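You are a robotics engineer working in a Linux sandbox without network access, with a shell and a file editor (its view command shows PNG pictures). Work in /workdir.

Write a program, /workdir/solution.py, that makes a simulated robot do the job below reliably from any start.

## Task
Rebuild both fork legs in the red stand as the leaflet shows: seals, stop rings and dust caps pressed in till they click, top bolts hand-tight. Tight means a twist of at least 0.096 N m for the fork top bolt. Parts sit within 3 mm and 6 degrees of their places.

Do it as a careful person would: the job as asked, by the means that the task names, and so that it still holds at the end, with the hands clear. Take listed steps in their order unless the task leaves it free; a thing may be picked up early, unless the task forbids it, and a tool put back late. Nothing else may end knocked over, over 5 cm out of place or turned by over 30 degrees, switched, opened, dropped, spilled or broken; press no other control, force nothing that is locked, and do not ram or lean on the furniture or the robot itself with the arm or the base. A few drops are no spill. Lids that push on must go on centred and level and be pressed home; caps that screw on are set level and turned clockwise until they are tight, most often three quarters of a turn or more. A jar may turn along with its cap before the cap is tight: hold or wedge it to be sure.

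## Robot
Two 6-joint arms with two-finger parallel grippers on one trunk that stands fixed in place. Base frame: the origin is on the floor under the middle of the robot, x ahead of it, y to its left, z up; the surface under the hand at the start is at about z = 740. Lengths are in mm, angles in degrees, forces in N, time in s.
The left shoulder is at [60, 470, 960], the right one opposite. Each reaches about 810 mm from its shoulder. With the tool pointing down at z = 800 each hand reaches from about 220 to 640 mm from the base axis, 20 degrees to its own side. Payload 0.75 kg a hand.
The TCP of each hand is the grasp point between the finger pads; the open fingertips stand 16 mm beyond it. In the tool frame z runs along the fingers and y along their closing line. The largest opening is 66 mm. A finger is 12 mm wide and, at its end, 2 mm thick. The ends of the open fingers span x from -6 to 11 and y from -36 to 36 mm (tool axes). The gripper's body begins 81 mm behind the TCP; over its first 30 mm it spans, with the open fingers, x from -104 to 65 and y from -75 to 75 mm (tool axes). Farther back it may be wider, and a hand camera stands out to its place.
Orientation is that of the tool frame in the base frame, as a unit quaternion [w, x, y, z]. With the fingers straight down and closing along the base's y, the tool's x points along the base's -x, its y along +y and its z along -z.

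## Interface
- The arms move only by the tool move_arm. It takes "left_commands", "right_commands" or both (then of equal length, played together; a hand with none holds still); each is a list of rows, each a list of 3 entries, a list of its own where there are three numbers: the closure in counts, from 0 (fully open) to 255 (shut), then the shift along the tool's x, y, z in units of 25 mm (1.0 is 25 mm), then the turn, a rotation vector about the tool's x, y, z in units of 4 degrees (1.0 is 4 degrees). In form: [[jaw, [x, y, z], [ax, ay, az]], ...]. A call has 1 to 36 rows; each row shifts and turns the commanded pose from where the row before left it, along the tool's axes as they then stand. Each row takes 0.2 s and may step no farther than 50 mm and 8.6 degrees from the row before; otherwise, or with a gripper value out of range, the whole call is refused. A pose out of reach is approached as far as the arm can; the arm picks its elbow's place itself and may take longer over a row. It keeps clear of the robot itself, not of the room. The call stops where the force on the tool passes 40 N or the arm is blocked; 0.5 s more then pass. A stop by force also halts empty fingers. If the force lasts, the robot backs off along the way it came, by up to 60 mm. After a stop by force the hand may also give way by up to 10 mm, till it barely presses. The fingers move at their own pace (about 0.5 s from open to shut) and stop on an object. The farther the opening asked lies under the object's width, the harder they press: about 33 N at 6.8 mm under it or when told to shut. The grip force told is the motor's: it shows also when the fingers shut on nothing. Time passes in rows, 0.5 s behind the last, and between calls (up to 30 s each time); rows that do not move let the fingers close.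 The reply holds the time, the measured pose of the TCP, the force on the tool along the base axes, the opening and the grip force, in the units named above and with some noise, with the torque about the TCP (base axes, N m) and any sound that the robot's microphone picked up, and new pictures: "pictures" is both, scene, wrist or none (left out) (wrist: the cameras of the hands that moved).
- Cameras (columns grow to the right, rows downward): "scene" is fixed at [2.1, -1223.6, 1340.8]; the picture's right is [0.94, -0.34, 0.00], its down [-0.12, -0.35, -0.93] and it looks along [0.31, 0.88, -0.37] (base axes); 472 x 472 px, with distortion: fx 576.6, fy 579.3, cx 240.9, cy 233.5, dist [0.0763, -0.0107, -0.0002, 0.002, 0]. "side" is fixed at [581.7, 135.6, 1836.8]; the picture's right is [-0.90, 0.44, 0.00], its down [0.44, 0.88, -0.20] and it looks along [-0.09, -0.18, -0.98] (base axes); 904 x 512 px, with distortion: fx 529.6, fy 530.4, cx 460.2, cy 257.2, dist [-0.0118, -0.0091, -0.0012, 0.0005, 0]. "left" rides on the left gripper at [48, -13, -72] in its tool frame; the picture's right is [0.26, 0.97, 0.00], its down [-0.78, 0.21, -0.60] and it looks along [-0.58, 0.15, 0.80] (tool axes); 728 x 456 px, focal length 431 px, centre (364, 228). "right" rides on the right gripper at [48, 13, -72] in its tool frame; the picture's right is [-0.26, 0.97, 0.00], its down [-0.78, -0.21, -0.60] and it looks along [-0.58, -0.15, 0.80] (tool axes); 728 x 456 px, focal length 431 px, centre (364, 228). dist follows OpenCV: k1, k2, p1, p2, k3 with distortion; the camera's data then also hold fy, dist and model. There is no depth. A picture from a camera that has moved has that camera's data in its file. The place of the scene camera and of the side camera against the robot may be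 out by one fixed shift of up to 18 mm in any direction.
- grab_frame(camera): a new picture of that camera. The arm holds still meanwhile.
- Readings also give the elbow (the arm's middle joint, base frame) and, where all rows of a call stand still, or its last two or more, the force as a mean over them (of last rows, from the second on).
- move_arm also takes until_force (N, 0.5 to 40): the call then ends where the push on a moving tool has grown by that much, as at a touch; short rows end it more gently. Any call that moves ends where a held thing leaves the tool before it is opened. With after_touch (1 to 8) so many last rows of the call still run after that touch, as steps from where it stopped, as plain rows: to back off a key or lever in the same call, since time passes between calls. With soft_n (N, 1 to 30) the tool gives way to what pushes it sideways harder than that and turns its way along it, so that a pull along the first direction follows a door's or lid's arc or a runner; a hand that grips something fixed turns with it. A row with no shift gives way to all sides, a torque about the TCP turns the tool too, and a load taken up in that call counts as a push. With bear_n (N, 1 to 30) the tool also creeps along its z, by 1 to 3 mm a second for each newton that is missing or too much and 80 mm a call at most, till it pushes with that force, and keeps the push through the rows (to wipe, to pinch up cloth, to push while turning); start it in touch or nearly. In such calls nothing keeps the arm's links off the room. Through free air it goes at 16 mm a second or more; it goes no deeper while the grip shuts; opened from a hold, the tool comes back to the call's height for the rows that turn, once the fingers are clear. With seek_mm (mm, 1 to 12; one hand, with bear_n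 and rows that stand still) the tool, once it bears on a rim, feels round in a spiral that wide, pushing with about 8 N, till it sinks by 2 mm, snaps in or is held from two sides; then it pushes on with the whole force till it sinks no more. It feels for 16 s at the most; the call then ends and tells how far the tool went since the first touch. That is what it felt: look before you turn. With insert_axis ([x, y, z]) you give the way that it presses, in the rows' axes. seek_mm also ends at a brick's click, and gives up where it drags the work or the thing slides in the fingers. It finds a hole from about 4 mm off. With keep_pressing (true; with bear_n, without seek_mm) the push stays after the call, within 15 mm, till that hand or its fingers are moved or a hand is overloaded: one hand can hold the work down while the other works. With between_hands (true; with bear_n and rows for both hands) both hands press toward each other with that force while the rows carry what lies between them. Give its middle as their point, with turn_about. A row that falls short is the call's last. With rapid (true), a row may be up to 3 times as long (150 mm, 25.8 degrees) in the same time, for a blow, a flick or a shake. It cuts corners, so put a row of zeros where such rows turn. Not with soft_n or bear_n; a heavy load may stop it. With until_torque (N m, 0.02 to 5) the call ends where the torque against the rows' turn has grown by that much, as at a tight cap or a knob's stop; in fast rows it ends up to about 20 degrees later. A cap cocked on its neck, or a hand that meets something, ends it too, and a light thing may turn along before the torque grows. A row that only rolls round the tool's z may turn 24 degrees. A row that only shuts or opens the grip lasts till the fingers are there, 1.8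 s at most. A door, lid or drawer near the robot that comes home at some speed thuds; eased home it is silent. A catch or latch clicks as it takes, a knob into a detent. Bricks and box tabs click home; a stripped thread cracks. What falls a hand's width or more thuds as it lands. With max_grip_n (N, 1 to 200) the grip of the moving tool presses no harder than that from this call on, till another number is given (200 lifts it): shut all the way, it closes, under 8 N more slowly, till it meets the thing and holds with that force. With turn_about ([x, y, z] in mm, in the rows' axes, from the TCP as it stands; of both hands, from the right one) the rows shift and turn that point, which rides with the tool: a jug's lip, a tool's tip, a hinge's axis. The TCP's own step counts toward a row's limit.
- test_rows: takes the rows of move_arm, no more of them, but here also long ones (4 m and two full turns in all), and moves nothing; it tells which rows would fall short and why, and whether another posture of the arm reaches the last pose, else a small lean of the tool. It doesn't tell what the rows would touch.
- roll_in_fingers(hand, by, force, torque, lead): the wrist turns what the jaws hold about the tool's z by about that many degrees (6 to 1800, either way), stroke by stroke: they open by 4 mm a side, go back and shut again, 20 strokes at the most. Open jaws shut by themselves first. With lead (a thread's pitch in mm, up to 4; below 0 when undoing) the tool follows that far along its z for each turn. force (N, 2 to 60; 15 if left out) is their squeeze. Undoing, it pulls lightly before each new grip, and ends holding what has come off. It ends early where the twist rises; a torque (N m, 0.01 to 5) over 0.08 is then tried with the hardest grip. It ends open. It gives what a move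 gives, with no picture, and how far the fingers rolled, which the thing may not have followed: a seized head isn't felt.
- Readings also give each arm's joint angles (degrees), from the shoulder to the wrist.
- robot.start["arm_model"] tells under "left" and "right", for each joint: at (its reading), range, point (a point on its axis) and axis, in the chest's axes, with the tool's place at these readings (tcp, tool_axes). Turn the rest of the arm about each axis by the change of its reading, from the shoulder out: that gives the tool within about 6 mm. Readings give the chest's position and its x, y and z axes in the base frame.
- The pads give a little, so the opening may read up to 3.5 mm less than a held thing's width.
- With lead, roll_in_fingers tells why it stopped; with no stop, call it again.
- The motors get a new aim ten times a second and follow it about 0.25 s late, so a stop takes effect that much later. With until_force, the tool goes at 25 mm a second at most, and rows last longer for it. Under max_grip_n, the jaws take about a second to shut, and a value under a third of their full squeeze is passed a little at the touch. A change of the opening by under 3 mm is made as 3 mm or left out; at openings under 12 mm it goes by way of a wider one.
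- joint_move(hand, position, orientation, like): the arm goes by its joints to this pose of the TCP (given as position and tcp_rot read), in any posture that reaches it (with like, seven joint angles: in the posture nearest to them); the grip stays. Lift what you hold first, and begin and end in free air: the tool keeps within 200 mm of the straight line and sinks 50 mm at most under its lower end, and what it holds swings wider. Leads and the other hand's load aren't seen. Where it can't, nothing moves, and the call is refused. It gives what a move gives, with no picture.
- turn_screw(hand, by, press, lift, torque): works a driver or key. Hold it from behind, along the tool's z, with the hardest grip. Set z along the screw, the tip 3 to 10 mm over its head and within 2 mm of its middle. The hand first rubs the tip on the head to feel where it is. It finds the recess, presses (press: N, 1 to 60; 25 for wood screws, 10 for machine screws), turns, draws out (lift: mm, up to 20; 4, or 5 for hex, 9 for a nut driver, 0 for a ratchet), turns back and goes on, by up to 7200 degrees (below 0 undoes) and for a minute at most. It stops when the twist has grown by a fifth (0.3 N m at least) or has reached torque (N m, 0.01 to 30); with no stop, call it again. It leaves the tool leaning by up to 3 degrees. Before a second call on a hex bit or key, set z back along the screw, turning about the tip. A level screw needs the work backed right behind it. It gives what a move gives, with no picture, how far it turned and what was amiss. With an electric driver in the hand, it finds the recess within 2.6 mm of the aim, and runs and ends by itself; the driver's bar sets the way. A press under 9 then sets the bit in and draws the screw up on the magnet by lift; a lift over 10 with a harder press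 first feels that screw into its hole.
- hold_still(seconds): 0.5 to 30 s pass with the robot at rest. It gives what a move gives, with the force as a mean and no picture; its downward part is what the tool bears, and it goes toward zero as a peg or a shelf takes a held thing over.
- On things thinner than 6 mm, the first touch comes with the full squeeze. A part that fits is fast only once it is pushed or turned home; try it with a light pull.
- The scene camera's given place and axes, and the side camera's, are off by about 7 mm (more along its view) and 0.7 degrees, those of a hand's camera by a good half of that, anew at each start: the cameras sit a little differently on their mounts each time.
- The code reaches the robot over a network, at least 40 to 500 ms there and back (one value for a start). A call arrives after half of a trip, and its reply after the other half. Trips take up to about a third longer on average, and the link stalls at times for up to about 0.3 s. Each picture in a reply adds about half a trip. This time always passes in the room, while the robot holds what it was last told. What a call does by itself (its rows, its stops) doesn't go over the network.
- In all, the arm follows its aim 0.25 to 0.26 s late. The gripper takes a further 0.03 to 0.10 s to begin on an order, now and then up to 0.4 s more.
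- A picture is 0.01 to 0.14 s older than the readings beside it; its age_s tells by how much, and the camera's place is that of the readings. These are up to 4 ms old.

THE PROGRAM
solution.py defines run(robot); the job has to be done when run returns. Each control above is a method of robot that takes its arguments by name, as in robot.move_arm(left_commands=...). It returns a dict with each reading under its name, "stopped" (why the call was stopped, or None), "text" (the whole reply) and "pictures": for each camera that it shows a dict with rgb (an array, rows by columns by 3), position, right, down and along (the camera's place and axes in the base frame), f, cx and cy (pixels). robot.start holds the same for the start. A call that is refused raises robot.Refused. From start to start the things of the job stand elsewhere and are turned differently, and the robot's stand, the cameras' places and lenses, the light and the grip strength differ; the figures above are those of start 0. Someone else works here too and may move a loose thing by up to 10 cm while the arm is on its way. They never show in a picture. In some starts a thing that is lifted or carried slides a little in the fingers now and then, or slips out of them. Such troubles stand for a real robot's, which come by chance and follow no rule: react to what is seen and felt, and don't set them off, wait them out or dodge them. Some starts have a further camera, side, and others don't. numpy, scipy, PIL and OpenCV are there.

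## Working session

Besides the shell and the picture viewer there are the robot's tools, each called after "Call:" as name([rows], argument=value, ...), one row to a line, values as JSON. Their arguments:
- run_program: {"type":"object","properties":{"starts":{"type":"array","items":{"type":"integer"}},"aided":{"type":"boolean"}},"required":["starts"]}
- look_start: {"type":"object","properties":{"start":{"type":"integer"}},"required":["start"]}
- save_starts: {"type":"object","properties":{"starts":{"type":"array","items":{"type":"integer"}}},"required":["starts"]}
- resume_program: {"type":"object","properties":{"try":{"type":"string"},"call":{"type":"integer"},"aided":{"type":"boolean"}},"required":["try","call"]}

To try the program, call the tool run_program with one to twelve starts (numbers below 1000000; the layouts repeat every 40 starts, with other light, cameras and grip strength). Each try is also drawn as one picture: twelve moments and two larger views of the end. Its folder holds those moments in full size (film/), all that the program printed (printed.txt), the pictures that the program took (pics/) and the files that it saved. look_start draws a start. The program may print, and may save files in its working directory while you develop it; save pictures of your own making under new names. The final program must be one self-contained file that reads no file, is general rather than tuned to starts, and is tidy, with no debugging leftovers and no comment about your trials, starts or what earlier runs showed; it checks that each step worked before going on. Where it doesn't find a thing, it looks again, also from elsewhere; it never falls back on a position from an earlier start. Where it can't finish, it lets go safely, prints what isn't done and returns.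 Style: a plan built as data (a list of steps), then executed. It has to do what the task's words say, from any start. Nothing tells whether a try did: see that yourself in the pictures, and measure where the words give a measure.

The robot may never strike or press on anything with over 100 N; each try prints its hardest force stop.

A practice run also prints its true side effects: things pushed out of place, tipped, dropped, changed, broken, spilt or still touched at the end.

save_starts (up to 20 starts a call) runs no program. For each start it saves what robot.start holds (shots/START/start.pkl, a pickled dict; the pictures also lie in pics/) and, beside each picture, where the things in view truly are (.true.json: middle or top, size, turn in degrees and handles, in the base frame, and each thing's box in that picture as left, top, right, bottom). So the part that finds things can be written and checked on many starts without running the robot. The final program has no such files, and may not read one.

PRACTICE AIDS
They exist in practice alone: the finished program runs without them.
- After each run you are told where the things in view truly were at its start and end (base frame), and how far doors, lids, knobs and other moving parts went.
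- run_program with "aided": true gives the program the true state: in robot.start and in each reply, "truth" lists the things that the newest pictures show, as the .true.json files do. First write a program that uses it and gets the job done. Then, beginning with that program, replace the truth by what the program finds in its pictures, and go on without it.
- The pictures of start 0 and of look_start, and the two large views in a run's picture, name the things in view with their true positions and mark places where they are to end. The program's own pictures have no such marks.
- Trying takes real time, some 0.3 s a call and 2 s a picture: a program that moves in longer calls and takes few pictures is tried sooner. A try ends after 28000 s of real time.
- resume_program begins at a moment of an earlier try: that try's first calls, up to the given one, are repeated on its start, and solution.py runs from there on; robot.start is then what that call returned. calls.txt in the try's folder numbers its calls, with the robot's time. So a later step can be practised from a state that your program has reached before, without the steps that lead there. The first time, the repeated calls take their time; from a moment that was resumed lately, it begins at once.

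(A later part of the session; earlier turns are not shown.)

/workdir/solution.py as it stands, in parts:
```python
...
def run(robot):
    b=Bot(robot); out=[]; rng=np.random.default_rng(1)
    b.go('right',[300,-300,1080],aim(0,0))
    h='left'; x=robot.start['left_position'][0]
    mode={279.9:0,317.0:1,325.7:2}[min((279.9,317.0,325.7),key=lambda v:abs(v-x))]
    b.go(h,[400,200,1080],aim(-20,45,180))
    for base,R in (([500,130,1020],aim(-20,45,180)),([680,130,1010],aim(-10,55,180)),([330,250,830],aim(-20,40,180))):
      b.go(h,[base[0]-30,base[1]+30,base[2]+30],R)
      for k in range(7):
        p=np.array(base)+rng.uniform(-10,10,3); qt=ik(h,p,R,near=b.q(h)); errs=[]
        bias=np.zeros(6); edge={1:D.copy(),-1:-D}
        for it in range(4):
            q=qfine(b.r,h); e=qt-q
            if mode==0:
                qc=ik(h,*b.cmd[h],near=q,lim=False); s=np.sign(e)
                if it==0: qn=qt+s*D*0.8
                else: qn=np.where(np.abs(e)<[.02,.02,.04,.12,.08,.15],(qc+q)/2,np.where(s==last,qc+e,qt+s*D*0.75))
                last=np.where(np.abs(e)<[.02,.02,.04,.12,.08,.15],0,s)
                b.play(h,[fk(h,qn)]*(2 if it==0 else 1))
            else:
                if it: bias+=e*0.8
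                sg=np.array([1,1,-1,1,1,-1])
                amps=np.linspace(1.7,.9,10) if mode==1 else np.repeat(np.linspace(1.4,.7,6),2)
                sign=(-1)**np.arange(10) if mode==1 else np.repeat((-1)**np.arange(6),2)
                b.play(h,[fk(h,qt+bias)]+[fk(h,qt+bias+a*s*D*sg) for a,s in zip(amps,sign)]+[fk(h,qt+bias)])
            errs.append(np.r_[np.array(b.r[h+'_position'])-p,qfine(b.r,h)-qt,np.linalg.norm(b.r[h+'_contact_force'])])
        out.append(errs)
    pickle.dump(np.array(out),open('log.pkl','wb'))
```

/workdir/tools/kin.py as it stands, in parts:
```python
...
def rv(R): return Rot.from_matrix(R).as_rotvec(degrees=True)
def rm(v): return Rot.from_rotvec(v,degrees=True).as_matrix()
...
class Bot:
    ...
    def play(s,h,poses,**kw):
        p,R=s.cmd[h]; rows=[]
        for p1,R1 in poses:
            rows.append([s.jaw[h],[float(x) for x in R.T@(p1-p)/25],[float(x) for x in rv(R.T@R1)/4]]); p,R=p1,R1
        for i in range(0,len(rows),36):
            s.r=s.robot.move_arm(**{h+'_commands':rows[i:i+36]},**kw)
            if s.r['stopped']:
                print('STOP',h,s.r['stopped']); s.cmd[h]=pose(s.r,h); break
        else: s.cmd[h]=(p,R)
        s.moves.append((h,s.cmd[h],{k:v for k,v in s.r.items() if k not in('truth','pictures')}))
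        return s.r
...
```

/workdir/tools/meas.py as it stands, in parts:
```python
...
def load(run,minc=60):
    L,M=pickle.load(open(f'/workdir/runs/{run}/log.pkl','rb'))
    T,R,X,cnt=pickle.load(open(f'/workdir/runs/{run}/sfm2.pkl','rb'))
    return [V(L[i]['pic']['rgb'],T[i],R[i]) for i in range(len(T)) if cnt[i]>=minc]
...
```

```bash
cd /workdir; sed -i 's/b.go(h,\[base\[0\]-30,base\[1\]+30,base\[2\]+30\],R)/b.go(h,[base[0]-30,base[1]+30,base[2]+30],R); b.go(h,base,R)/' solution.py
python3 - <<'E'
s=open('/workdir/tools/kin.py').read()
s=s.replace("""        for p1,R1 in poses:
            rows.append([s.jaw[h],[float(x) for x in R.T@(p1-p)/25],[float(x) for x in rv(R.T@R1)/4]]); p,R=p1,R1
""","""        for p1,R1 in poses:
            v=rv(R.T@R1); n=int(max(1,np.ceil(np.linalg.norm(p1-p)/49),np.ceil(np.linalg.norm(v)/8.5))); d=(p1-p)/n
            for i in range(n):
                rows.append([s.jaw[h],[float(x) for x in R.T@d/25],[float(x) for x in v/n/4]]); R=R@rm(v/n)
            p,R=p1,R1
""")
open('/workdir/tools/kin.py','w').write(s)
E
```

```text
(no output)
```

Call:
run_program(starts=[0,2,3])

```text
start 0: the program ran to its end; ended at 122 s after 92 calls; force stops 0; side effects: none; picture: runs/008_start0/film.png
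truly, at the start (base frame, mm): backing washer middle [327.0, 135.0, 764.0], turned -90.0 degrees; chrome fork tube middle [564.0, 225.0, 768.0], turned 0.0 degrees; damper rod middle [394.0, 180.0, 761.0], turned 0.0 degrees; short fork spring middle [504.0, 200.0, 764.0], turned 0.0 degrees; spring spacer middle [312.0, 63.0, 762.0], turned -65.0 degrees; backing washer middle [327.0, -135.0, 764.0], turned -90.0 degrees; chrome fork tube middle [564.0, -225.0, 768.0], turned -180.0 degrees; damper rod middle [394.0, -180.0, 761.0], turned 180.0 degrees; short fork spring middle [504.0, -200.0, 764.0], turned 180.0 degrees; spring spacer middle [389.0, -430.0, 753.0], turned 122.0 degrees; fork oil seal middle [499.0, 313.0, 754.0], turned -107.0 degrees; wire stop ring middle [327.0, 270.0, 764.0], turned -90.0 degrees; fork dust cap middle [281.0, 209.0, 754.0], turned 61.0 degrees; fork top bolt middle [442.0, 270.0, 761.0], turned -159.0 degrees; fork oil seal middle [277.0, -294.0, 750.0], turned -59.0 degrees; wire stop ring middle [327.0, -270.0, 764.0], turned -90.0 degrees
truly, at the end (base frame, mm): backing washer middle [327.0, 135.0, 764.0], turned -90.0 degrees; chrome fork tube middle [564.0, 225.0, 768.0], turned 0.0 degrees; damper rod middle [394.0, 180.0, 761.0], turned 0.0 degrees; short fork spring middle [504.0, 200.0, 764.0], turned 0.0 degrees; spring spacer middle [312.0, 63.0, 762.0], turned -65.0 degrees; backing washer middle [327.0, -135.0, 764.0], turned -90.0 degrees; chrome fork tube middle [564.0, -225.0, 768.0], turned -180.0 degrees; damper rod middle [394.0, -180.0, 761.0], turned 180.0 degrees; short fork spring middle [504.0, -200.0, 764.0], turned 180.0 degrees; spring spacer middle [389.0, -430.0, 753.0], turned 122.0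 degrees; fork oil seal middle [499.0, 313.0, 754.0], turned -107.0 degrees; wire stop ring middle [327.0, 270.0, 764.0], turned -90.0 degrees; fork dust cap middle [281.0, 209.0, 754.0], turned 61.0 degrees; fork top bolt middle [442.0, 270.0, 761.0], turned -159.0 degrees; fork oil seal middle [277.0, -294.0, 750.0], turned -59.0 degrees; wire stop ring middle [327.0, -270.0, 764.0], turned -90.0 degrees

start 2: the program ran to its end; ended at 284 s after 92 calls; force stops 0; side effects: none; picture: runs/008_start2/film.png
truly, at the start (base frame, mm): backing washer middle [327.0, 135.0, 764.0], turned -90.0 degrees; chrome fork tube middle [564.0, 225.0, 768.0], turned 0.0 degrees; damper rod middle [394.0, 180.0, 761.0], turned 0.0 degrees; short fork spring middle [504.0, 200.0, 764.0], turned 0.0 degrees; spring spacer middle [346.0, 68.0, 762.0], turned -89.0 degrees; backing washer middle [327.0, -135.0, 764.0], turned -90.0 degrees; chrome fork tube middle [564.0, -225.0, 768.0], turned -180.0 degrees; damper rod middle [394.0, -180.0, 761.0], turned 180.0 degrees; short fork spring middle [504.0, -200.0, 764.0], turned -180.0 degrees; spring spacer middle [514.0, -321.0, 762.0], turned 5.0 degrees; fork oil seal middle [417.0, 296.0, 754.0], turned -80.0 degrees; wire stop ring middle [327.0, 270.0, 764.0], turned -90.0 degrees; fork dust cap middle [327.0, 335.0, 757.0], turned -90.0 degrees; fork top bolt middle [438.0, 200.0, 761.0], turned -39.0 degrees; fork oil seal middle [427.0, -273.0, 754.0], turned 113.0 degrees; wire stop ring middle [327.0, -270.0, 764.0], turned -90.0 degrees
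truly, at the end (base frame, mm): backing washer middle [327.0, 135.0, 764.0], turned -90.0 degrees; chrome fork tube middle [564.0, 225.0, 768.0], turned 0.0 degrees; damper rod middle [394.0, 180.0, 761.0], turned 0.0 degrees; short fork spring middle [504.0, 200.0, 764.0], turned 0.0 degrees; spring spacer middle [346.0, 68.0, 762.0], turned -89.0 degrees; backing washer middle [327.0, -135.0, 764.0], turned -90.0 degrees; chrome fork tube middle [564.0, -225.0, 768.0], turned -180.0 degrees; damper rod middle [394.0, -180.0, 761.0], turned 180.0 degrees; short fork spring middle [504.0, -200.0, 764.0], turned -180.0 degrees; spring spacer middle [514.0, -321.0, 762.0], turned 5.0 degrees; fork oil seal middle [417.0, 296.0, 754.0], turned -80.0 degrees; wire stop ring middle [327.0, 270.0, 764.0], turned -90.0 degrees; fork dust cap middle [327.0, 335.0, 757.0], turned -90.0 degrees; fork top bolt middle [438.0, 200.0, 761.0], turned -39.0 degrees; fork oil seal middle [427.0, -273.0, 754.0], turned 113.0 degrees; wire stop ring middle [327.0, -270.0, 764.0], turned -90.0 degrees

start 3: the program ran to its end; ended at 332 s after 92 calls; force stops 0; side effects: none; picture: runs/008_start3/film.png
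truly, at the start (base frame, mm): backing washer middle [327.0, 135.0, 764.0], turned -90.0 degrees; chrome fork tube middle [564.0, 225.0, 768.0], turned 0.0 degrees; damper rod middle [394.0, 180.0, 761.0], turned 0.0 degrees; short fork spring middle [504.0, 200.0, 764.0], turned 0.0 degrees; spring spacer middle [466.0, 234.0, 762.0], turned 117.0 degrees; backing washer middle [327.0, -135.0, 764.0], turned -90.0 degrees; chrome fork tube middle [564.0, -225.0, 768.0], turned -180.0 degrees; damper rod middle [394.0, -180.0, 761.0], turned 180.0 degrees; short fork spring middle [504.0, -200.0, 764.0], turned 180.0 degrees; spring spacer middle [438.0, -262.0, 762.0], turned 146.0 degrees; fork oil seal middle [323.0, -90.0, 754.0], turned -45.0 degrees; wire stop ring middle [327.0, 270.0, 764.0], turned -90.0 degrees; fork dust cap middle [338.0, 65.0, 757.0], turned 22.0 degrees; fork top bolt middle [633.0, -24.0, 753.0], turned 93.0 degrees; fork oil seal middle [337.0, -177.0, 754.0], turned -84.0 degrees; wire stop ring middle [327.0, -270.0, 764.0], turned -90.0 degrees
truly, at the end (base frame, mm): backing washer middle [327.0, 135.0, 764.0], turned -90.0 degrees; chrome fork tube middle [564.0, 225.0, 768.0], turned 0.0 degrees; damper rod middle [394.0, 180.0, 761.0], turned 0.0 degrees; short fork spring middle [504.0, 200.0, 764.0], turned 0.0 degrees; spring spacer middle [466.0, 234.0, 762.0], turned 117.0 degrees; backing washer middle [327.0, -135.0, 764.0], turned -90.0 degrees; chrome fork tube middle [564.0, -225.0, 768.0], turned -180.0 degrees; damper rod middle [394.0, -180.0, 761.0], turned 180.0 degrees; short fork spring middle [504.0, -200.0, 764.0], turned 180.0 degrees; spring spacer middle [438.0, -262.0, 762.0], turned 146.0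 degrees; fork oil seal middle [323.0, -90.0, 754.0], turned -45.0 degrees; wire stop ring middle [327.0, 270.0, 764.0], turned -90.0 degrees; fork dust cap middle [338.0, 65.0, 757.0], turned 22.0 degrees; fork top bolt middle [633.0, -24.0, 753.0], turned 93.0 degrees; fork oil seal middle [337.0, -177.0, 754.0], turned -84.0 degrees; wire stop ring middle [327.0, -270.0, 764.0], turned -90.0 degrees
```

```bash
cd /workdir; python3 - <<'E'
import sys,pickle
sys.path.insert(0,'tools')
from kin import *
for s in (0,2,3):
    o=pickle.load(open(f'runs/008_start{s}/log.pkl','rb')).reshape(3,7,4,10); print('start',s)
    for g in range(3):
        for it in range(4): print(g,it,'mean',o[g,:,it,:9].mean(0),'std',o[g,:,it,:9].std(0),'F %.0f'%o[g,:,it,9].max())
E
```

```text
start 0
0 0 mean [-1.06  0.59 -5.09  0.06  0.21  0.42 -0.37 -0.16  0.01] std [0.97 1.16 2.03 0.11 0.32 0.22 0.35 0.13 0.35] F 18
0 1 mean [-0.24  0.06 -1.05  0.02  0.11 -0.08 -0.31  0.17  0.22] std [0.74 0.91 1.45 0.09 0.09 0.27 0.24 0.12 0.33] F 16
0 2 mean [-0.32  0.43 -1.61  0.05  0.06  0.12 -0.19 -0.02  0.1 ] std [0.74 0.81 2.49 0.08 0.11 0.28 0.28 0.21 0.42] F 19
0 3 mean [-0.75  0.33 -2.35 -0.02  0.07  0.23  0.   -0.03 -0.23] std [0.64 0.79 1.24 0.1  0.09 0.18 0.54 0.25 0.48] F 18
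1 0 mean [  0.19   0.72 -11.21   0.17   0.68   0.27  -0.69  -0.02   0.04] std [0.53 0.36 4.5  0.06 0.42 0.29 0.28 0.28 0.24] F 31
1 1 mean [-0.11  0.4  -3.38  0.04  0.24 -0.05 -0.27  0.24  0.06] std [0.55 0.63 2.37 0.05 0.31 0.52 0.32 0.37 0.41] F 31
1 2 mean [-0.4   0.2  -2.51 -0.01  0.11  0.11 -0.04  0.11 -0.15] std [0.74 1.18 3.82 0.11 0.21 0.27 0.43 0.18 0.44] F 32
1 3 mean [-0.22  0.7  -3.56  0.08  0.12  0.21 -0.29  0.04 -0.02] std [1.09 0.91 1.81 0.1  0.19 0.4  0.53 0.27 0.35] F 30
2 0 mean [-1.07 -0.58  0.55 -0.22 -0.16  0.03 -0.54 -0.03  0.11] std [1.06 0.77 0.88 0.23 0.16 0.12 0.75 0.11 0.53] F 13
2 1 mean [ 0.02 -0.59  0.62 -0.   -0.08 -0.01  0.34 -0.05 -0.53] std [0.66 1.07 0.63 0.26 0.1  0.06 0.65 0.13 0.4 ] F 11
2 2 mean [ 0.07 -0.22  0.22  0.02 -0.02 -0.06 -0.16 -0.09  0.2 ] std [0.81 0.93 0.89 0.18 0.12 0.12 0.56 0.13 0.49] F 12
2 3 mean [-0.67 -0.42 -0.1  -0.09 -0.    0.04  0.21 -0.04 -0.28] std [1.04 0.65 1.09 0.18 0.18 0.1  0.76 0.2  0.85] F 12
start 2
0 0 mean [ 0.02 -0.5  -6.96  0.04  0.69 -0.04 -0.46  0.09  0.29] std [0.49 0.45 3.33 0.04 0.37 0.14 0.21 0.12 0.18] F 10
0 1 mean [-0.05  0.09 -3.43  0.02  0.32 -0.02 -0.18  0.14  0.13] std [0.45 0.6  1.37 0.06 0.11 0.13 0.32 0.17 0.31] F 12
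0 2 mean [ 0.46  0.1  -1.68  0.03  0.19  0.    0.1  -0.06 -0.08] std [0.49 0.59 1.83 0.06 0.16 0.13 0.25 0.12 0.23] F 16
0 3 mean [-0.05 -0.13 -0.45 -0.02  0.06 -0.01  0.07  0.   -0.08] std [0.45 0.47 0.94 0.03 0.12 0.11 0.23 0.17 0.3 ] F 12
1 0 mean [  0.88  -0.98 -12.54   0.09   1.23  -0.53  -0.88   0.27   0.58] std [0.41 0.32 5.48 0.05 0.36 0.25 0.18 0.15 0.12] F 22
1 1 mean [  0.5   -0.26 -10.48   0.02   0.84  -0.02  -0.14   0.06   0.14] std [0.27 0.78 3.63 0.06 0.21 0.18 0.1  0.09 0.12] F 23
1 2 mean [ 0.   -0.08 -4.97  0.02  0.36  0.04 -0.17  0.04  0.02] std [0.45 0.6  3.96 0.04 0.24 0.27 0.23 0.21 0.17] F 27
1 3 mean [-0.02 -0.13 -0.5  -0.02  0.06 -0.01  0.08  0.   -0.06] std [0.7  0.66 1.53 0.05 0.15 0.23 0.28 0.15 0.23] F 17
2 0 mean [-0.75  1.21 -1.89  0.27  0.16  0.14  0.57 -0.37 -0.37] std [0.51 0.98 0.79 0.14 0.16 0.09 0.79 0.16 0.73] F 7
2 1 mean [-0.25 -0.12 -0.38  0.01  0.07  0.06  0.56 -0.03 -0.48] std [0.54 0.88 0.63 0.1  0.07 0.09 0.45 0.09 0.42] F 7
2 2 mean [ 0.13  0.26  0.05  0.04 -0.01 -0.03 -0.3  -0.03  0.29] std [0.34 0.82 0.35 0.09 0.06 0.05 0.61 0.14 0.56] F 10
2 3 mean [ 0.02  0.19  0.08  0.04 -0.01  0.05  0.28  0.03 -0.26] std [0.86 0.72 0.61 0.17 0.04 0.08 0.82 0.11 0.74] F 6
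start 3
0 0 mean [-1.29 -0.49 -5.55 -0.11  0.35  0.31 -0.04 -0.09 -0.27] std [0.33 0.53 0.88 0.06 0.08 0.11 0.34 0.04 0.38] F 7
0 1 mean [ 0.11  0.06 -0.31  0.01  0.03  0.02  0.05 -0.05 -0.06] std [0.78 0.7  1.31 0.1  0.15 0.18 0.28 0.1  0.32] F 8
0 2 mean [-0.09 -0.29  0.02 -0.04  0.03 -0.03  0.07  0.   -0.03] std [0.83 1.06 1.2  0.08 0.18 0.21 0.25 0.16 0.27] F 15
0 3 mean [-0.58  0.2  -0.69 -0.02  0.01  0.03 -0.11  0.15 -0.01] std [0.96 0.98 1.57 0.14 0.13 0.15 0.33 0.17 0.4 ] F 7
1 0 mean [ -1.02  -1.24 -13.63  -0.11   0.83   0.43  -0.12   0.01  -0.35] std [1.04 1.   3.44 0.08 0.36 0.55 0.1  0.2  0.12] F 32
1 1 mean [-0.08  0.2  -1.74  0.05  0.04  0.16 -0.18 -0.11 -0.01] std [1.15 0.57 5.41 0.06 0.36 0.57 0.28 0.24 0.23] F 23
1 2 mean [ 0.38  0.   -2.11  0.01  0.21 -0.01  0.11 -0.08 -0.08] std [0.91 0.63 3.32 0.06 0.2  0.63 0.26 0.32 0.31] F 23
1 3 mean [-0.12  0.06 -0.27 -0.   -0.01  0.07  0.03 -0.06 -0.05] std [0.55 1.   5.28 0.08 0.25 0.61 0.45 0.25 0.56] F 27
2 0 mean [-0.07 -1.81 -1.78 -0.37  0.64 -0.14  1.1   0.51 -1.67] std [0.68 0.64 1.03 0.13 0.2  0.06 0.59 0.14 0.54] F 6
2 1 mean [-0.11 -0.24 -0.7  -0.08  0.2  -0.01  0.38  0.15 -0.44] std [1.01 1.46 1.11 0.11 0.11 0.21 0.66 0.12 0.62] F 6
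2 2 mean [ 0.12 -0.46  0.04 -0.05  0.06 -0.06  0.07  0.02 -0.09] std [0.52 1.42 1.   0.1  0.11 0.16 0.34 0.13 0.45] F 5
2 3 mean [ 0.15 -0.16  0.27  0.01 -0.02 -0.04 -0.06 -0.03  0.06] std [0.77 1.01 0.76 0.2  0.1  0.11 0.7  0.21 0.7 ] F 6
```

```bash
cd /workdir; ls; ls tools runs; wc -l tools/*.py solution.py
```

```text
pics
runs
shots
solution.py
start0
tools
view
runs:
003_start0
004_start0
004_start42
005_start0
005_start42
006_start0
007_start0
007_start2
007_start3
008_start0
008_start2
008_start3

tools:
__pycache__
armfit.py
gauge.py
kin.py
meas.py
mont.py
sfm.py
truths.py
   42 tools/armfit.py
   51 tools/gauge.py
   89 tools/kin.py
   45 tools/meas.py
   12 tools/mont.py
   80 tools/sfm.py
   14 tools/truths.py
   32 solution.py
  365 total
```

```bash
cd /workdir; cat tools/kin.py; cat solution.py
```

```text
import numpy as np
from scipy.spatial.transform import Rotation as Rot
np.set_printoptions(precision=2,suppress=True,linewidth=170)
def qmat(q): return Rot.from_quat([q[1],q[2],q[3],q[0]]).as_matrix()
def Rz(a):
    c,s=np.cos(np.radians(a)),np.sin(np.radians(a)); return np.array([[c,-s,0],[s,c,0],[0,0,1.]])
def Ry(a):
    c,s=np.cos(np.radians(a)),np.sin(np.radians(a)); return np.array([[c,0,s],[0,1.,0],[-s,0,c]])
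def Rx(a):
    c,s=np.cos(np.radians(a)),np.sin(np.radians(a)); return np.array([[1.,0,0],[0,c,-s],[0,s,c]])
def rv(R): return Rot.from_matrix(R).as_rotvec(degrees=True)
def rm(v): return Rot.from_rotvec(v,degrees=True).as_matrix()
SH={'left':np.array([60.,470,960]),'right':np.array([60.,-470,960])}
SG={'left':np.array([-1,1,1,-1,1,-1.]),'right':np.ones(6)}
LO=np.array([-175,-104,2,-175,-105,-175.]); HI=np.array([175,70,178,175,126,175.])
UP=np.hypot(60,300); A0=np.degrees(np.arctan2(60,300)); FO=300.; TL=199.7
def qread(r,h): return np.array(r[h+'_joint angles'])[[0,1,3,4,5,6]]*SG[h]
def fk(h,q):
    A=Rz(q[0]); B=A@Ry(q[1]); C=B@Ry(q[2])
    w=SH[h]+B@[60,0,300]+C@[0,0,FO]
    R=C@Rz(q[3])@Ry(q[4])@Rz(q[5])
    return w+R[:,2]*TL,R
def ik(h,p,R,near=None,lim=True):
    w=np.asarray(p)-R[:,2]*TL-SH[h]
    d=np.linalg.norm(w)
    if d>UP+FO-0.01: return None
    az=np.degrees(np.arctan2(w[1],w[0])); g=np.degrees(np.arctan2(np.hypot(w[0],w[1]),w[2]))
    a=np.degrees(np.arccos((UP**2+d*d-FO**2)/(2*UP*d))); b=np.degrees(np.arccos((FO**2+d*d-UP**2)/(2*FO*d)))
    sh=g-a-A0; el=g+b-sh
    M=(Rz(az)@Ry(sh+el)).T@R
    out=[]
    for s in (1,-1):
        q=np.array([az,sh,el,np.degrees(np.arctan2(s*M[1,2],s*M[0,2])),s*np.degrees(np.arccos(np.clip(M[2,2],-1,1))),np.degrees(np.arctan2(s*M[2,1],-s*M[2,0]))])
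        if not lim or (np.all(q>=LO) and np.all(q<=HI)): out.append(q)
    if not out: return None
    if near is None: return out[0]
    return min(out,key=lambda q:np.abs(q-near).sum())
def jac(h,q):
    p,R=fk(h,q); J=np.zeros((6,6))
    for i in range(6):
        d=np.zeros(6); d[i]=1e-3
        p1,R1=fk(h,q+d); J[:3,i]=(p1-p)*1e3; J[3:,i]=rv(R1@R.T)*1e3
    return J
def aim(heading,tilt,roll=0): return Rz(heading)@Ry(180-tilt)@Rz(roll)
def pose(r,h): return np.array(r[h+'_position']),qmat(r[h+'_tcp_rot'])
class Bot:
    def __init__(s,robot):
        s.robot=robot; s.r=robot.start; s.cmd={h:pose(s.r,h) for h in SH}; s.jaw={h:0 for h in SH}; s.log=[]; s.moves=[]
    def q(s,h): return qread(s.r,h)
    def play(s,h,poses,**kw):
        p,R=s.cmd[h]; rows=[]
        for p1,R1 in poses:
            v=rv(R.T@R1); n=int(max(1,np.ceil(np.linalg.norm(p1-p)/49),np.ceil(np.linalg.norm(v)/8.5))); d=(p1-p)/n
            for i in range(n):
                rows.append([s.jaw[h],[float(x) for x in R.T@d/25],[float(x) for x in v/n/4]]); R=R@rm(v/n)
            p,R=p1,R1
        for i in range(0,len(rows),36):
            s.r=s.robot.move_arm(**{h+'_commands':rows[i:i+36]},**kw)
            if s.r['stopped']:
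                print('STOP',h,s.r['stopped']); s.cmd[h]=pose(s.r,h); break
        else: s.cmd[h]=(p,R)
        s.moves.append((h,s.cmd[h],{k:v for k,v in s.r.items() if k not in('truth','pictures')}))
        return s.r
    def goq(s,h,q1,**kw):
        q0=ik(h,*s.cmd[h],near=s.q(h),lim=False)
        if q0 is None: q0=s.q(h)
        n=1
        while True:
            P=[fk(h,q0+(q1-q0)*i/n) for i in range(n+1)]
            if all(np.linalg.norm(a[0]-b[0])<45 and np.linalg.norm(rv(a[1].T@b[1]))<8.3 for a,b in zip(P,P[1:])): break
            n+=1
        return s.play(h,P[1:],**kw)
    def go(s,h,p,R,**kw):
        q=ik(h,p,R,near=s.q(h))
        if q is None: print('no ik',h,p); return None
        return s.goq(h,q,**kw)
    def line(s,h,p1,R1=None,step=30,ang=6,**kw):
        p0,R0=s.cmd[h]; p1=np.array(p1,float); R1=R0 if R1 is None else R1
        v=rv(R0.T@R1); n=int(max(1,np.ceil(np.linalg.norm(p1-p0)/step),np.ceil(np.linalg.norm(v)/ang)))
        return s.play(h,[(p0+(p1-p0)*i/n,R0@rm(v*i/n)) for i in range(1,n+1)],**kw)
    def pic(s,cam,tag=''):
        g=s.robot.grab_frame(camera=cam)
        s.log.append(dict(cam=cam,tag=tag,r={k:v for k,v in s.r.items() if k!='pictures'},pic=g['pictures'][cam],cmd=dict(s.cmd),truth=g.get('truth')))
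        return g['pictures'][cam]
def qfine(r,h):
    q=qread(r,h); p,R=pose(r,h); p0,R0=fk(h,q); J=jac(h,q)
    w=np.r_[[1/.08]*3,[1/.05]*3]
    A=np.r_[J*w[:,None],np.eye(6)/.05]; b=np.r_[np.r_[p-p0,rv(R@R0.T)]*w,np.zeros(6)]
    return q+np.linalg.lstsq(A,b,rcond=None)[0]
import sys,pickle
sys.path.insert(0,'/workdir/tools')
from kin import *
D=np.array([.3,1.05,.55,.45,.35,.45])
def run(robot):
    b=Bot(robot); out=[]; rng=np.random.default_rng(1)
    b.go('right',[300,-300,1080],aim(0,0))
    h='left'; x=robot.start['left_position'][0]
    mode={279.9:0,317.0:1,325.7:2}[min((279.9,317.0,325.7),key=lambda v:abs(v-x))]
    b.go(h,[400,200,1080],aim(-20,45,180))
    for base,R in (([500,130,1020],aim(-20,45,180)),([680,130,1010],aim(-10,55,180)),([330,250,830],aim(-20,40,180))):
      b.go(h,[base[0]-30,base[1]+30,base[2]+30],R); b.go(h,base,R)
      for k in range(7):
        p=np.array(base)+rng.uniform(-10,10,3); qt=ik(h,p,R,near=b.q(h)); errs=[]
        bias=np.zeros(6); edge={1:D.copy(),-1:-D}
        for it in range(4):
            q=qfine(b.r,h); e=qt-q
            if mode==0:
                qc=ik(h,*b.cmd[h],near=q,lim=False); s=np.sign(e)
                if it==0: qn=qt+s*D*0.8
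                else: qn=np.where(np.abs(e)<[.02,.02,.04,.12,.08,.15],(qc+q)/2,np.where(s==last,qc+e,qt+s*D*0.75))
                last=np.where(np.abs(e)<[.02,.02,.04,.12,.08,.15],0,s)
                b.play(h,[fk(h,qn)]*(2 if it==0 else 1))
            else:
                if it: bias+=e*0.8
                sg=np.array([1,1,-1,1,1,-1])
                amps=np.linspace(1.7,.9,10) if mode==1 else np.repeat(np.linspace(1.4,.7,6),2)
                sign=(-1)**np.arange(10) if mode==1 else np.repeat((-1)**np.arange(6),2)
                b.play(h,[fk(h,qt+bias)]+[fk(h,qt+bias+a*s*D*sg) for a,s in zip(amps,sign)]+[fk(h,qt+bias)])
            errs.append(np.r_[np.array(b.r[h+'_position'])-p,qfine(b.r,h)-qt,np.linalg.norm(b.r[h+'_contact_force'])])
        out.append(errs)
    pickle.dump(np.array(out),open('log.pkl','wb'))
```

```bash
cd /workdir; cat tools/meas.py tools/mont.py tools/truths.py tools/armfit.py; ls view start0 start0/pics shots/0 shots/0/pics; cat shots/0/pics/000_scene.true.json | head -c 3000
```

```text
import sys,pickle,cv2
sys.path.insert(0,'/workdir/tools')
from gauge import *
from mont import mont
class V:
    def __init__(s,rgb,T,R):
        s.rgb=rgb; s.T=T; s.R=R; s.im=cv2.GaussianBlur(rgb.astype(np.float32),(0,0),0.6)
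def load(run,minc=60):
    L,M=pickle.load(open(f'/workdir/runs/{run}/log.pkl','rb'))
    T,R,X,cnt=pickle.load(open(f'/workdir/runs/{run}/sfm2.pkl','rb'))
    return [V(L[i]['pic']['rgb'],T[i],R[i]) for i in range(len(T)) if cnt[i]>=minc]
def profile(v,uv,n,reach):
    t=np.arange(-reach-1,reach+1.01,0.5); tg=np.c_[-n[:,1],n[:,0]]
    acc=0
    for k in (-1,0,1):
        u=((uv+k*tg)[:,None]+t[None,:,None]*n[:,None]).astype(np.float32)
        acc=acc+cv2.remap(v.im,u[...,0],u[...,1],cv2.INTER_LINEAR)/3
    return t[1:-1],np.linalg.norm(acc[:,2:]-acc[:,:-2],axis=2)
def edges(v,P,Tn,reach,thr=4):
    uv=proj(v.T,v.R,P); d=proj(v.T,v.R,P+Tn*0.01)-uv; d/=np.linalg.norm(d,axis=1)[:,None]+1e-12; n=np.c_[d[:,1],-d[:,0]]
    z=(P-v.T)@v.R[:,2]
    t,g=profile(v,uv,n,reach); k=(g*np.exp(-(t/reach)**2*0.5))[:,1:-1].argmax(1)+1; a=np.arange(len(P))
    g0,g1,g2=g[a,k-1],g[a,k],g[a,k+1]; off=t[k]+0.25*(g0-g2)/np.minimum(g0-2*g1+g2,-1e-6)
    ok=(g1>thr)&(g1>=g0)&(g1>=g2)&(z>30)&(uv[:,0]>4)&(uv[:,0]<723)&(uv[:,1]>4)&(uv[:,1]<451)
    return ok,uv+n*off[:,None],n
def C(c,r,ax=(0,0,1),n=48):
    ax=np.array(ax,float); ax/=np.linalg.norm(ax); e=np.cross(ax,[1,0,0] if abs(ax[0])<.9 else [0,1,0]); e/=np.linalg.norm(e); f=np.cross(ax,e)
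    a=np.arange(n)[:,None]*2*np.pi/n; return c+r*(np.cos(a)*e+np.sin(a)*f),-np.sin(a)*e+np.cos(a)*f
def Ln(a,b,n=40):
    a,b=np.array(a,float),np.array(b,float); return a+(b-a)*np.linspace(.03,.97,n)[:,None],np.tile((b-a)/np.linalg.norm(b-a),(n,1))
def Sil(v,a,b,r,n=15):
    a,b=np.array(a,float),np.array(b,float); ax=(b-a)/np.linalg.norm(b-a); d=v.T-a; d-=ax*(d@ax); D=np.linalg.norm(d); d/=D; e=np.cross(ax,d); c=min(r/D,.99); s=np.sqrt(1-c*c)
    return cat([Ln(a+r*(c*d+k*s*e),b+r*(c*d+k*s*e),n) for k in(1,-1)])
def cat(l): return np.concatenate([a for a,b in l]),np.concatenate([b for a,b in l])
def fit(views,model,x0,name,reaches=(6,4,2.5,1.5,1.5),thr=4,maxd=420,minfrac=0.3,sig=None):
    x=np.array(x0,float); x0=x.copy()
    for reach in reaches:
        O=[]
        for v in views:
            P,Tn=model(x,v)
            if np.linalg.norm(P-v.T,axis=1).min()>maxd: continue
            ok,uv,n=edges(v,P,Tn,reach,thr)
            if ok.mean()>minfrac: O.append((v,ok,uv[ok],n[ok]))
        f=least_squares(lambda y:np.concatenate([((proj(v.T,v.R,model(y,v)[0][ok])-uv)*n).sum(1) for v,ok,uv,n in O]+[(y-x0)*(0.05 if sig is None else 1/np.array(sig))]),x,loss='cauchy',f_scale=max(reach/4,.4),max_nfev=8); x=f.x
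    print(name,x,'views',len(O),'med %.2f'%np.median(np.abs(f.fun))); return x
import cv2,numpy as np
def mont(ims,cols,path,labels=None,scale=1.0):
    ims=[cv2.resize(i,None,fx=scale,fy=scale,interpolation=cv2.INTER_AREA if scale<1 else cv2.INTER_CUBIC) if scale!=1 else i for i in ims]
    h=max(i.shape[0] for i in ims); w=max(i.shape[1] for i in ims)
    rows=(len(ims)+cols-1)//cols
    M=np.zeros((rows*h,cols*w,3),np.uint8)
    for k,i in enumerate(ims):
        if i.ndim==2: i=np.dstack([i]*3)
        r,c=divmod(k,cols)
        M[r*h:r*h+i.shape[0],c*w:c*w+i.shape[1]]=i
        if labels: cv2.putText(M,str(labels[k]),(c*w+4,r*h+16),cv2.FONT_HERSHEY_SIMPLEX,0.5,(255,255,0),1,cv2.LINE_AA)
    cv2.imwrite(path,M[...,::-1])
import json,glob,pickle,sys
import numpy as np
def truth(s):
    out=[]
    for f in sorted(glob.glob(f'/workdir/shots/{s}/pics/*.true.json')):
        for t in json.load(open(f))['things']:
            if not any(o['name']==t['name'] and o['centre']==t['centre'] for o in out): out.append(t)
    return out
if __name__=='__main__':
    for s in map(int,sys.argv[1:]):
        st=pickle.load(open(f'/workdir/shots/{s}/start.pkl','rb'))
        print('==',s,list(st['pictures']),st['left_position'],st['right_position'],st['chest position'],st['chest axes'])
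        for t in sorted(truth(s),key=lambda t:(t['name'],t['centre'][1])):
            print('  ',t['name'],t['centre'],t['size'],t['yaw'],t['tilt'],t['foot_top_z'],{k:v for k,v in t.items() if k not in('name','centre','size','yaw','tilt','foot_top_z','box')} or '')
import sys,pickle
sys.path.insert(0,'/workdir/tools')
from sfm import *
def frames(h,q):
    A=Rz(q[0]); B=A@Ry(q[1]); C=B@Ry(q[2]); D=C@Rz(q[3]); E=D@Ry(q[4]); R=E@Rz(q[5])
    e=SH[h]+B@[60,0,300]; w=e+C[:,2]*FO
    return [SH[h],SH[h],e,w,w,w],[A[:,2],A[:,1],B[:,1],C[:,2],D[:,1],E[:,2]],e,w,R
def grav(h,q):
    o,a,e,w,R=frames(h,q)
    ms=[(0.79,1,SH[h]+(e-SH[h])*0.7),(0.32,2,e+(w-e)*0.35),(0.41,3,e+(w-e)*0.85),(0.12,4,w+R[:,2]*45),(0.75,5,w+R@[-8,0,100])]
    return np.array([sum(m*9.81e-3*np.cross(c-o[j],[0,0,-1])@a[j] for m,k,c in ms if k>=j) for j in range(6)])
if __name__=='__main__':
  for run in sys.argv[1:]:
    L,M=pickle.load(open(f'/workdir/runs/{run}/log.pkl','rb')); L=[l for l in L if l['tag']=='']
    T,R,X,cnt=pickle.load(open(f'/workdir/runs/{run}/sfm2.pkl','rb'))
    D=[]
    for i,l in enumerate(L):
        if cnt[i]<60: continue
        h=l['cam']; p,Rt=pose(l['r'],h); t0,r0=camof(l['pic'])
        D.append((h,i,qread(l['r'],h),Rt.T@(t0-p),Rt.T@r0,p,Rt,ik(h,*l['cmd'][h],near=qread(l['r'],h),lim=False)))
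    CM={h:(np.mean([d[3] for d in D if d[0]==h],0),Rot.from_matrix([d[4] for d in D if d[0]==h]).mean().as_matrix()) for h in SH}
    print(CM, np.std([d[3] for d in D if d[0]=='left'],0))
    Q=[]
    for h,i,q,_,_,p,Rt,qc in D:
        t0,r0=camof(L[i]['pic']); Rr=r0@CM[h][1].T; pr=t0-Rr@CM[h][0]
        Q.append(ik(h,pr,Rr,near=q,lim=False))
    G=[grav(d[0],q) for d,q in zip(D,Q)]
    for mode in ('b','bg','bgs','bgd','bgsd'):
        def res(x,full=False):
            o=[]
            for (h,i,_,_,_,_,_,qc),q,g in zip(D,Q,G):
                y=x[7:37] if h=='left' else x[37:]
                dq=y[:6]+('g' in mode)*y[12:18]*g+('s' in mode)*y[18:24]*np.tanh(g/0.05)+('d' in mode)*y[24:30]*(qc-q)
                p,Rt=fk(h,q+dq); t=p+Rt@(CM[h][0]+y[6:9]); r=Rt@CM[h][1]@rm(y[9:12])
                tt=rm(x[3:6])@(T[i]-[450,0,750])*(1+x[6]/100)+x[:3]+[450,0,750]
                o.append(np.r_[t-tt,rv(r@(rm(x[3:6])@R[i]).T)*4])
            if full: return np.array(o)
            return np.r_[np.ravel(o),x[:7]*0.2,x[7:]*0.1]
        f=least_squares(res,np.zeros(67),loss='soft_l1',f_scale=0.7,max_nfev=25)
        e=res(f.x,True); print(run,mode,'rms',np.sqrt((e**2).mean(0))/[1,1,1,4,4,4],'med',np.median(np.abs(e),0)/[1,1,1,4,4,4],'gauge',f.x[:7])
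        if mode in('b','bg','bgsd'):
          for y in (f.x[7:37],f.x[37:]): print('    b',y[:6],'cam',y[6:12],'g',y[12:18],*(('s',y[18:24],'d',y[24:]) if 's' in mode else ()))
shots/0:
pics
start.pkl

shots/0/pics:
000_left.json
000_left.png
000_left.true.json
000_right.json
000_right.png
000_right.true.json
000_scene.json
000_scene.png
000_scene.true.json
000_side.json
000_side.png
000_side.true.json

start0:
pics

start0/pics:
000_left.json
000_left.png
000_right.json
000_right.png
000_scene.json
000_scene.png
000_side.json
000_side.png

view:
a.png
b.png
{"time_s": 0.0, "things": [{"name": "backing washer", "centre": [327.0, 135.0, 764.0], "size": [36.0, 36.0, 2.0], "yaw": -90.0, "tilt": 0, "foot_top_z": [763.0, 764.0], "box": [177, 251, 191, 256]}, {"name": "chrome fork tube", "centre": [564.0, 225.0, 768.0], "size": [26.0, 26.0, 260.0], "yaw": 0.0, "tilt": 90, "foot_top_z": [754.0, 782.0], "box": [271, 237, 277, 250]}, {"name": "damper rod", "centre": [394.0, 180.0, 761.0], "size": [21.0, 21.0, 100.0], "yaw": 0.0, "tilt": 90, "foot_top_z": [750.0, 773.0], "box": [195, 235, 211, 254]}, {"name": "short fork spring", "centre": [504.0, 200.0, 764.0], "size": [19.0, 19.0, 120.0], "yaw": 0.0, "tilt": 90, "foot_top_z": [754.0, 775.0], "box": [230, 226, 234, 235]}, {"name": "spring spacer", "centre": [312.0, 63.0, 762.0], "size": [20.0, 20.0, 26.0], "yaw": -65.0, "tilt": 0, "foot_top_z": [749.0, 775.0], "box": [181, 259, 189, 272]}, {"name": "backing washer", "centre": [327.0, -135.0, 764.0], "size": [36.0, 36.0, 2.0], "yaw": -90.0, "tilt": 0, "foot_top_z": [763.0, 764.0], "box": [206, 294, 222, 302]}, {"name": "chrome fork tube", "centre": [564.0, -225.0, 768.0], "size": [26.0, 26.0, 260.0], "yaw": -180.0, "tilt": 90, "foot_top_z": [754.0, 782.0], "box": [300, 268, 367,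 331]}, {"name": "damper rod", "centre": [394.0, -180.0, 761.0], "size": [21.0, 21.0, 100.0], "yaw": 180.0, "tilt": 90, "foot_top_z": [750.0, 773.0], "box": [239, 290, 263, 318]}, {"name": "short fork spring", "centre": [504.0, -200.0, 764.0], "size": [19.0, 19.0, 120.0], "yaw": 180.0, "tilt": 90, "foot_top_z": [754.0, 775.0], "box": [285, 283, 316, 313]}, {"name": "spring spacer", "centre": [389.0, -430.0, 753.0], "size": [20.0, 20.0, 26.0], "yaw": 122.0, "tilt": 0, "foot_top_z": [740.0, 766.0], "box": [291, 360, 303, 379]}, {"name": "fork oil seal", "centre": [499.0, 313.0, 754.0], "size": [37.0, 37.0, 10.0], "yaw": -107.0, "tilt": 0, "foot_top_z": [749.0, 759.0], "box": [219, 223, 231, 231]}, {"name": "wire stop ring", "centre": [327.0, 270.0, 764.0], "size": [37.0, 36.0, 2.0], "yaw": -90.0, "tilt": 0, "foot_top_z": [763.0, 765.0]}, {"name": "fork dust cap", "centre": [281.0, 209.0, 754.0], "size": [45.0, 45.0, 17.0], "yaw": 61.0, "tilt": 22, "foot_top_z": [735.0, 774.0], "box": [152, 243, 168, 255]}, {"name": "fork top bolt", "centre": [442.0, 270.0, 761.0], "size": [26.0, 26.0, 25.0], "yaw": -159.0, "tilt": 0, "foot_top_z": [749.0, 774.0], "box": [206, 226, 215, 237]}, {"name": "fork oil seal", "centre": [277.0, -294.0, 750.0], "size": [37.0, 37.0, 10.0], "yaw": -59.0, "tilt": 18, "foot_top_z": [738.0, 763.0], "box": [205, 335, 224, 352]}, {"name": "wire stop ring", "centre": [327.0, -270.0, 764.0], "size": [37.0, 36.0, 2.0], "yaw": -90.0, "tilt": 0, "foot_top_z": [763.0, 765.0], "box": [226, 322, 243, 332]}]}
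```

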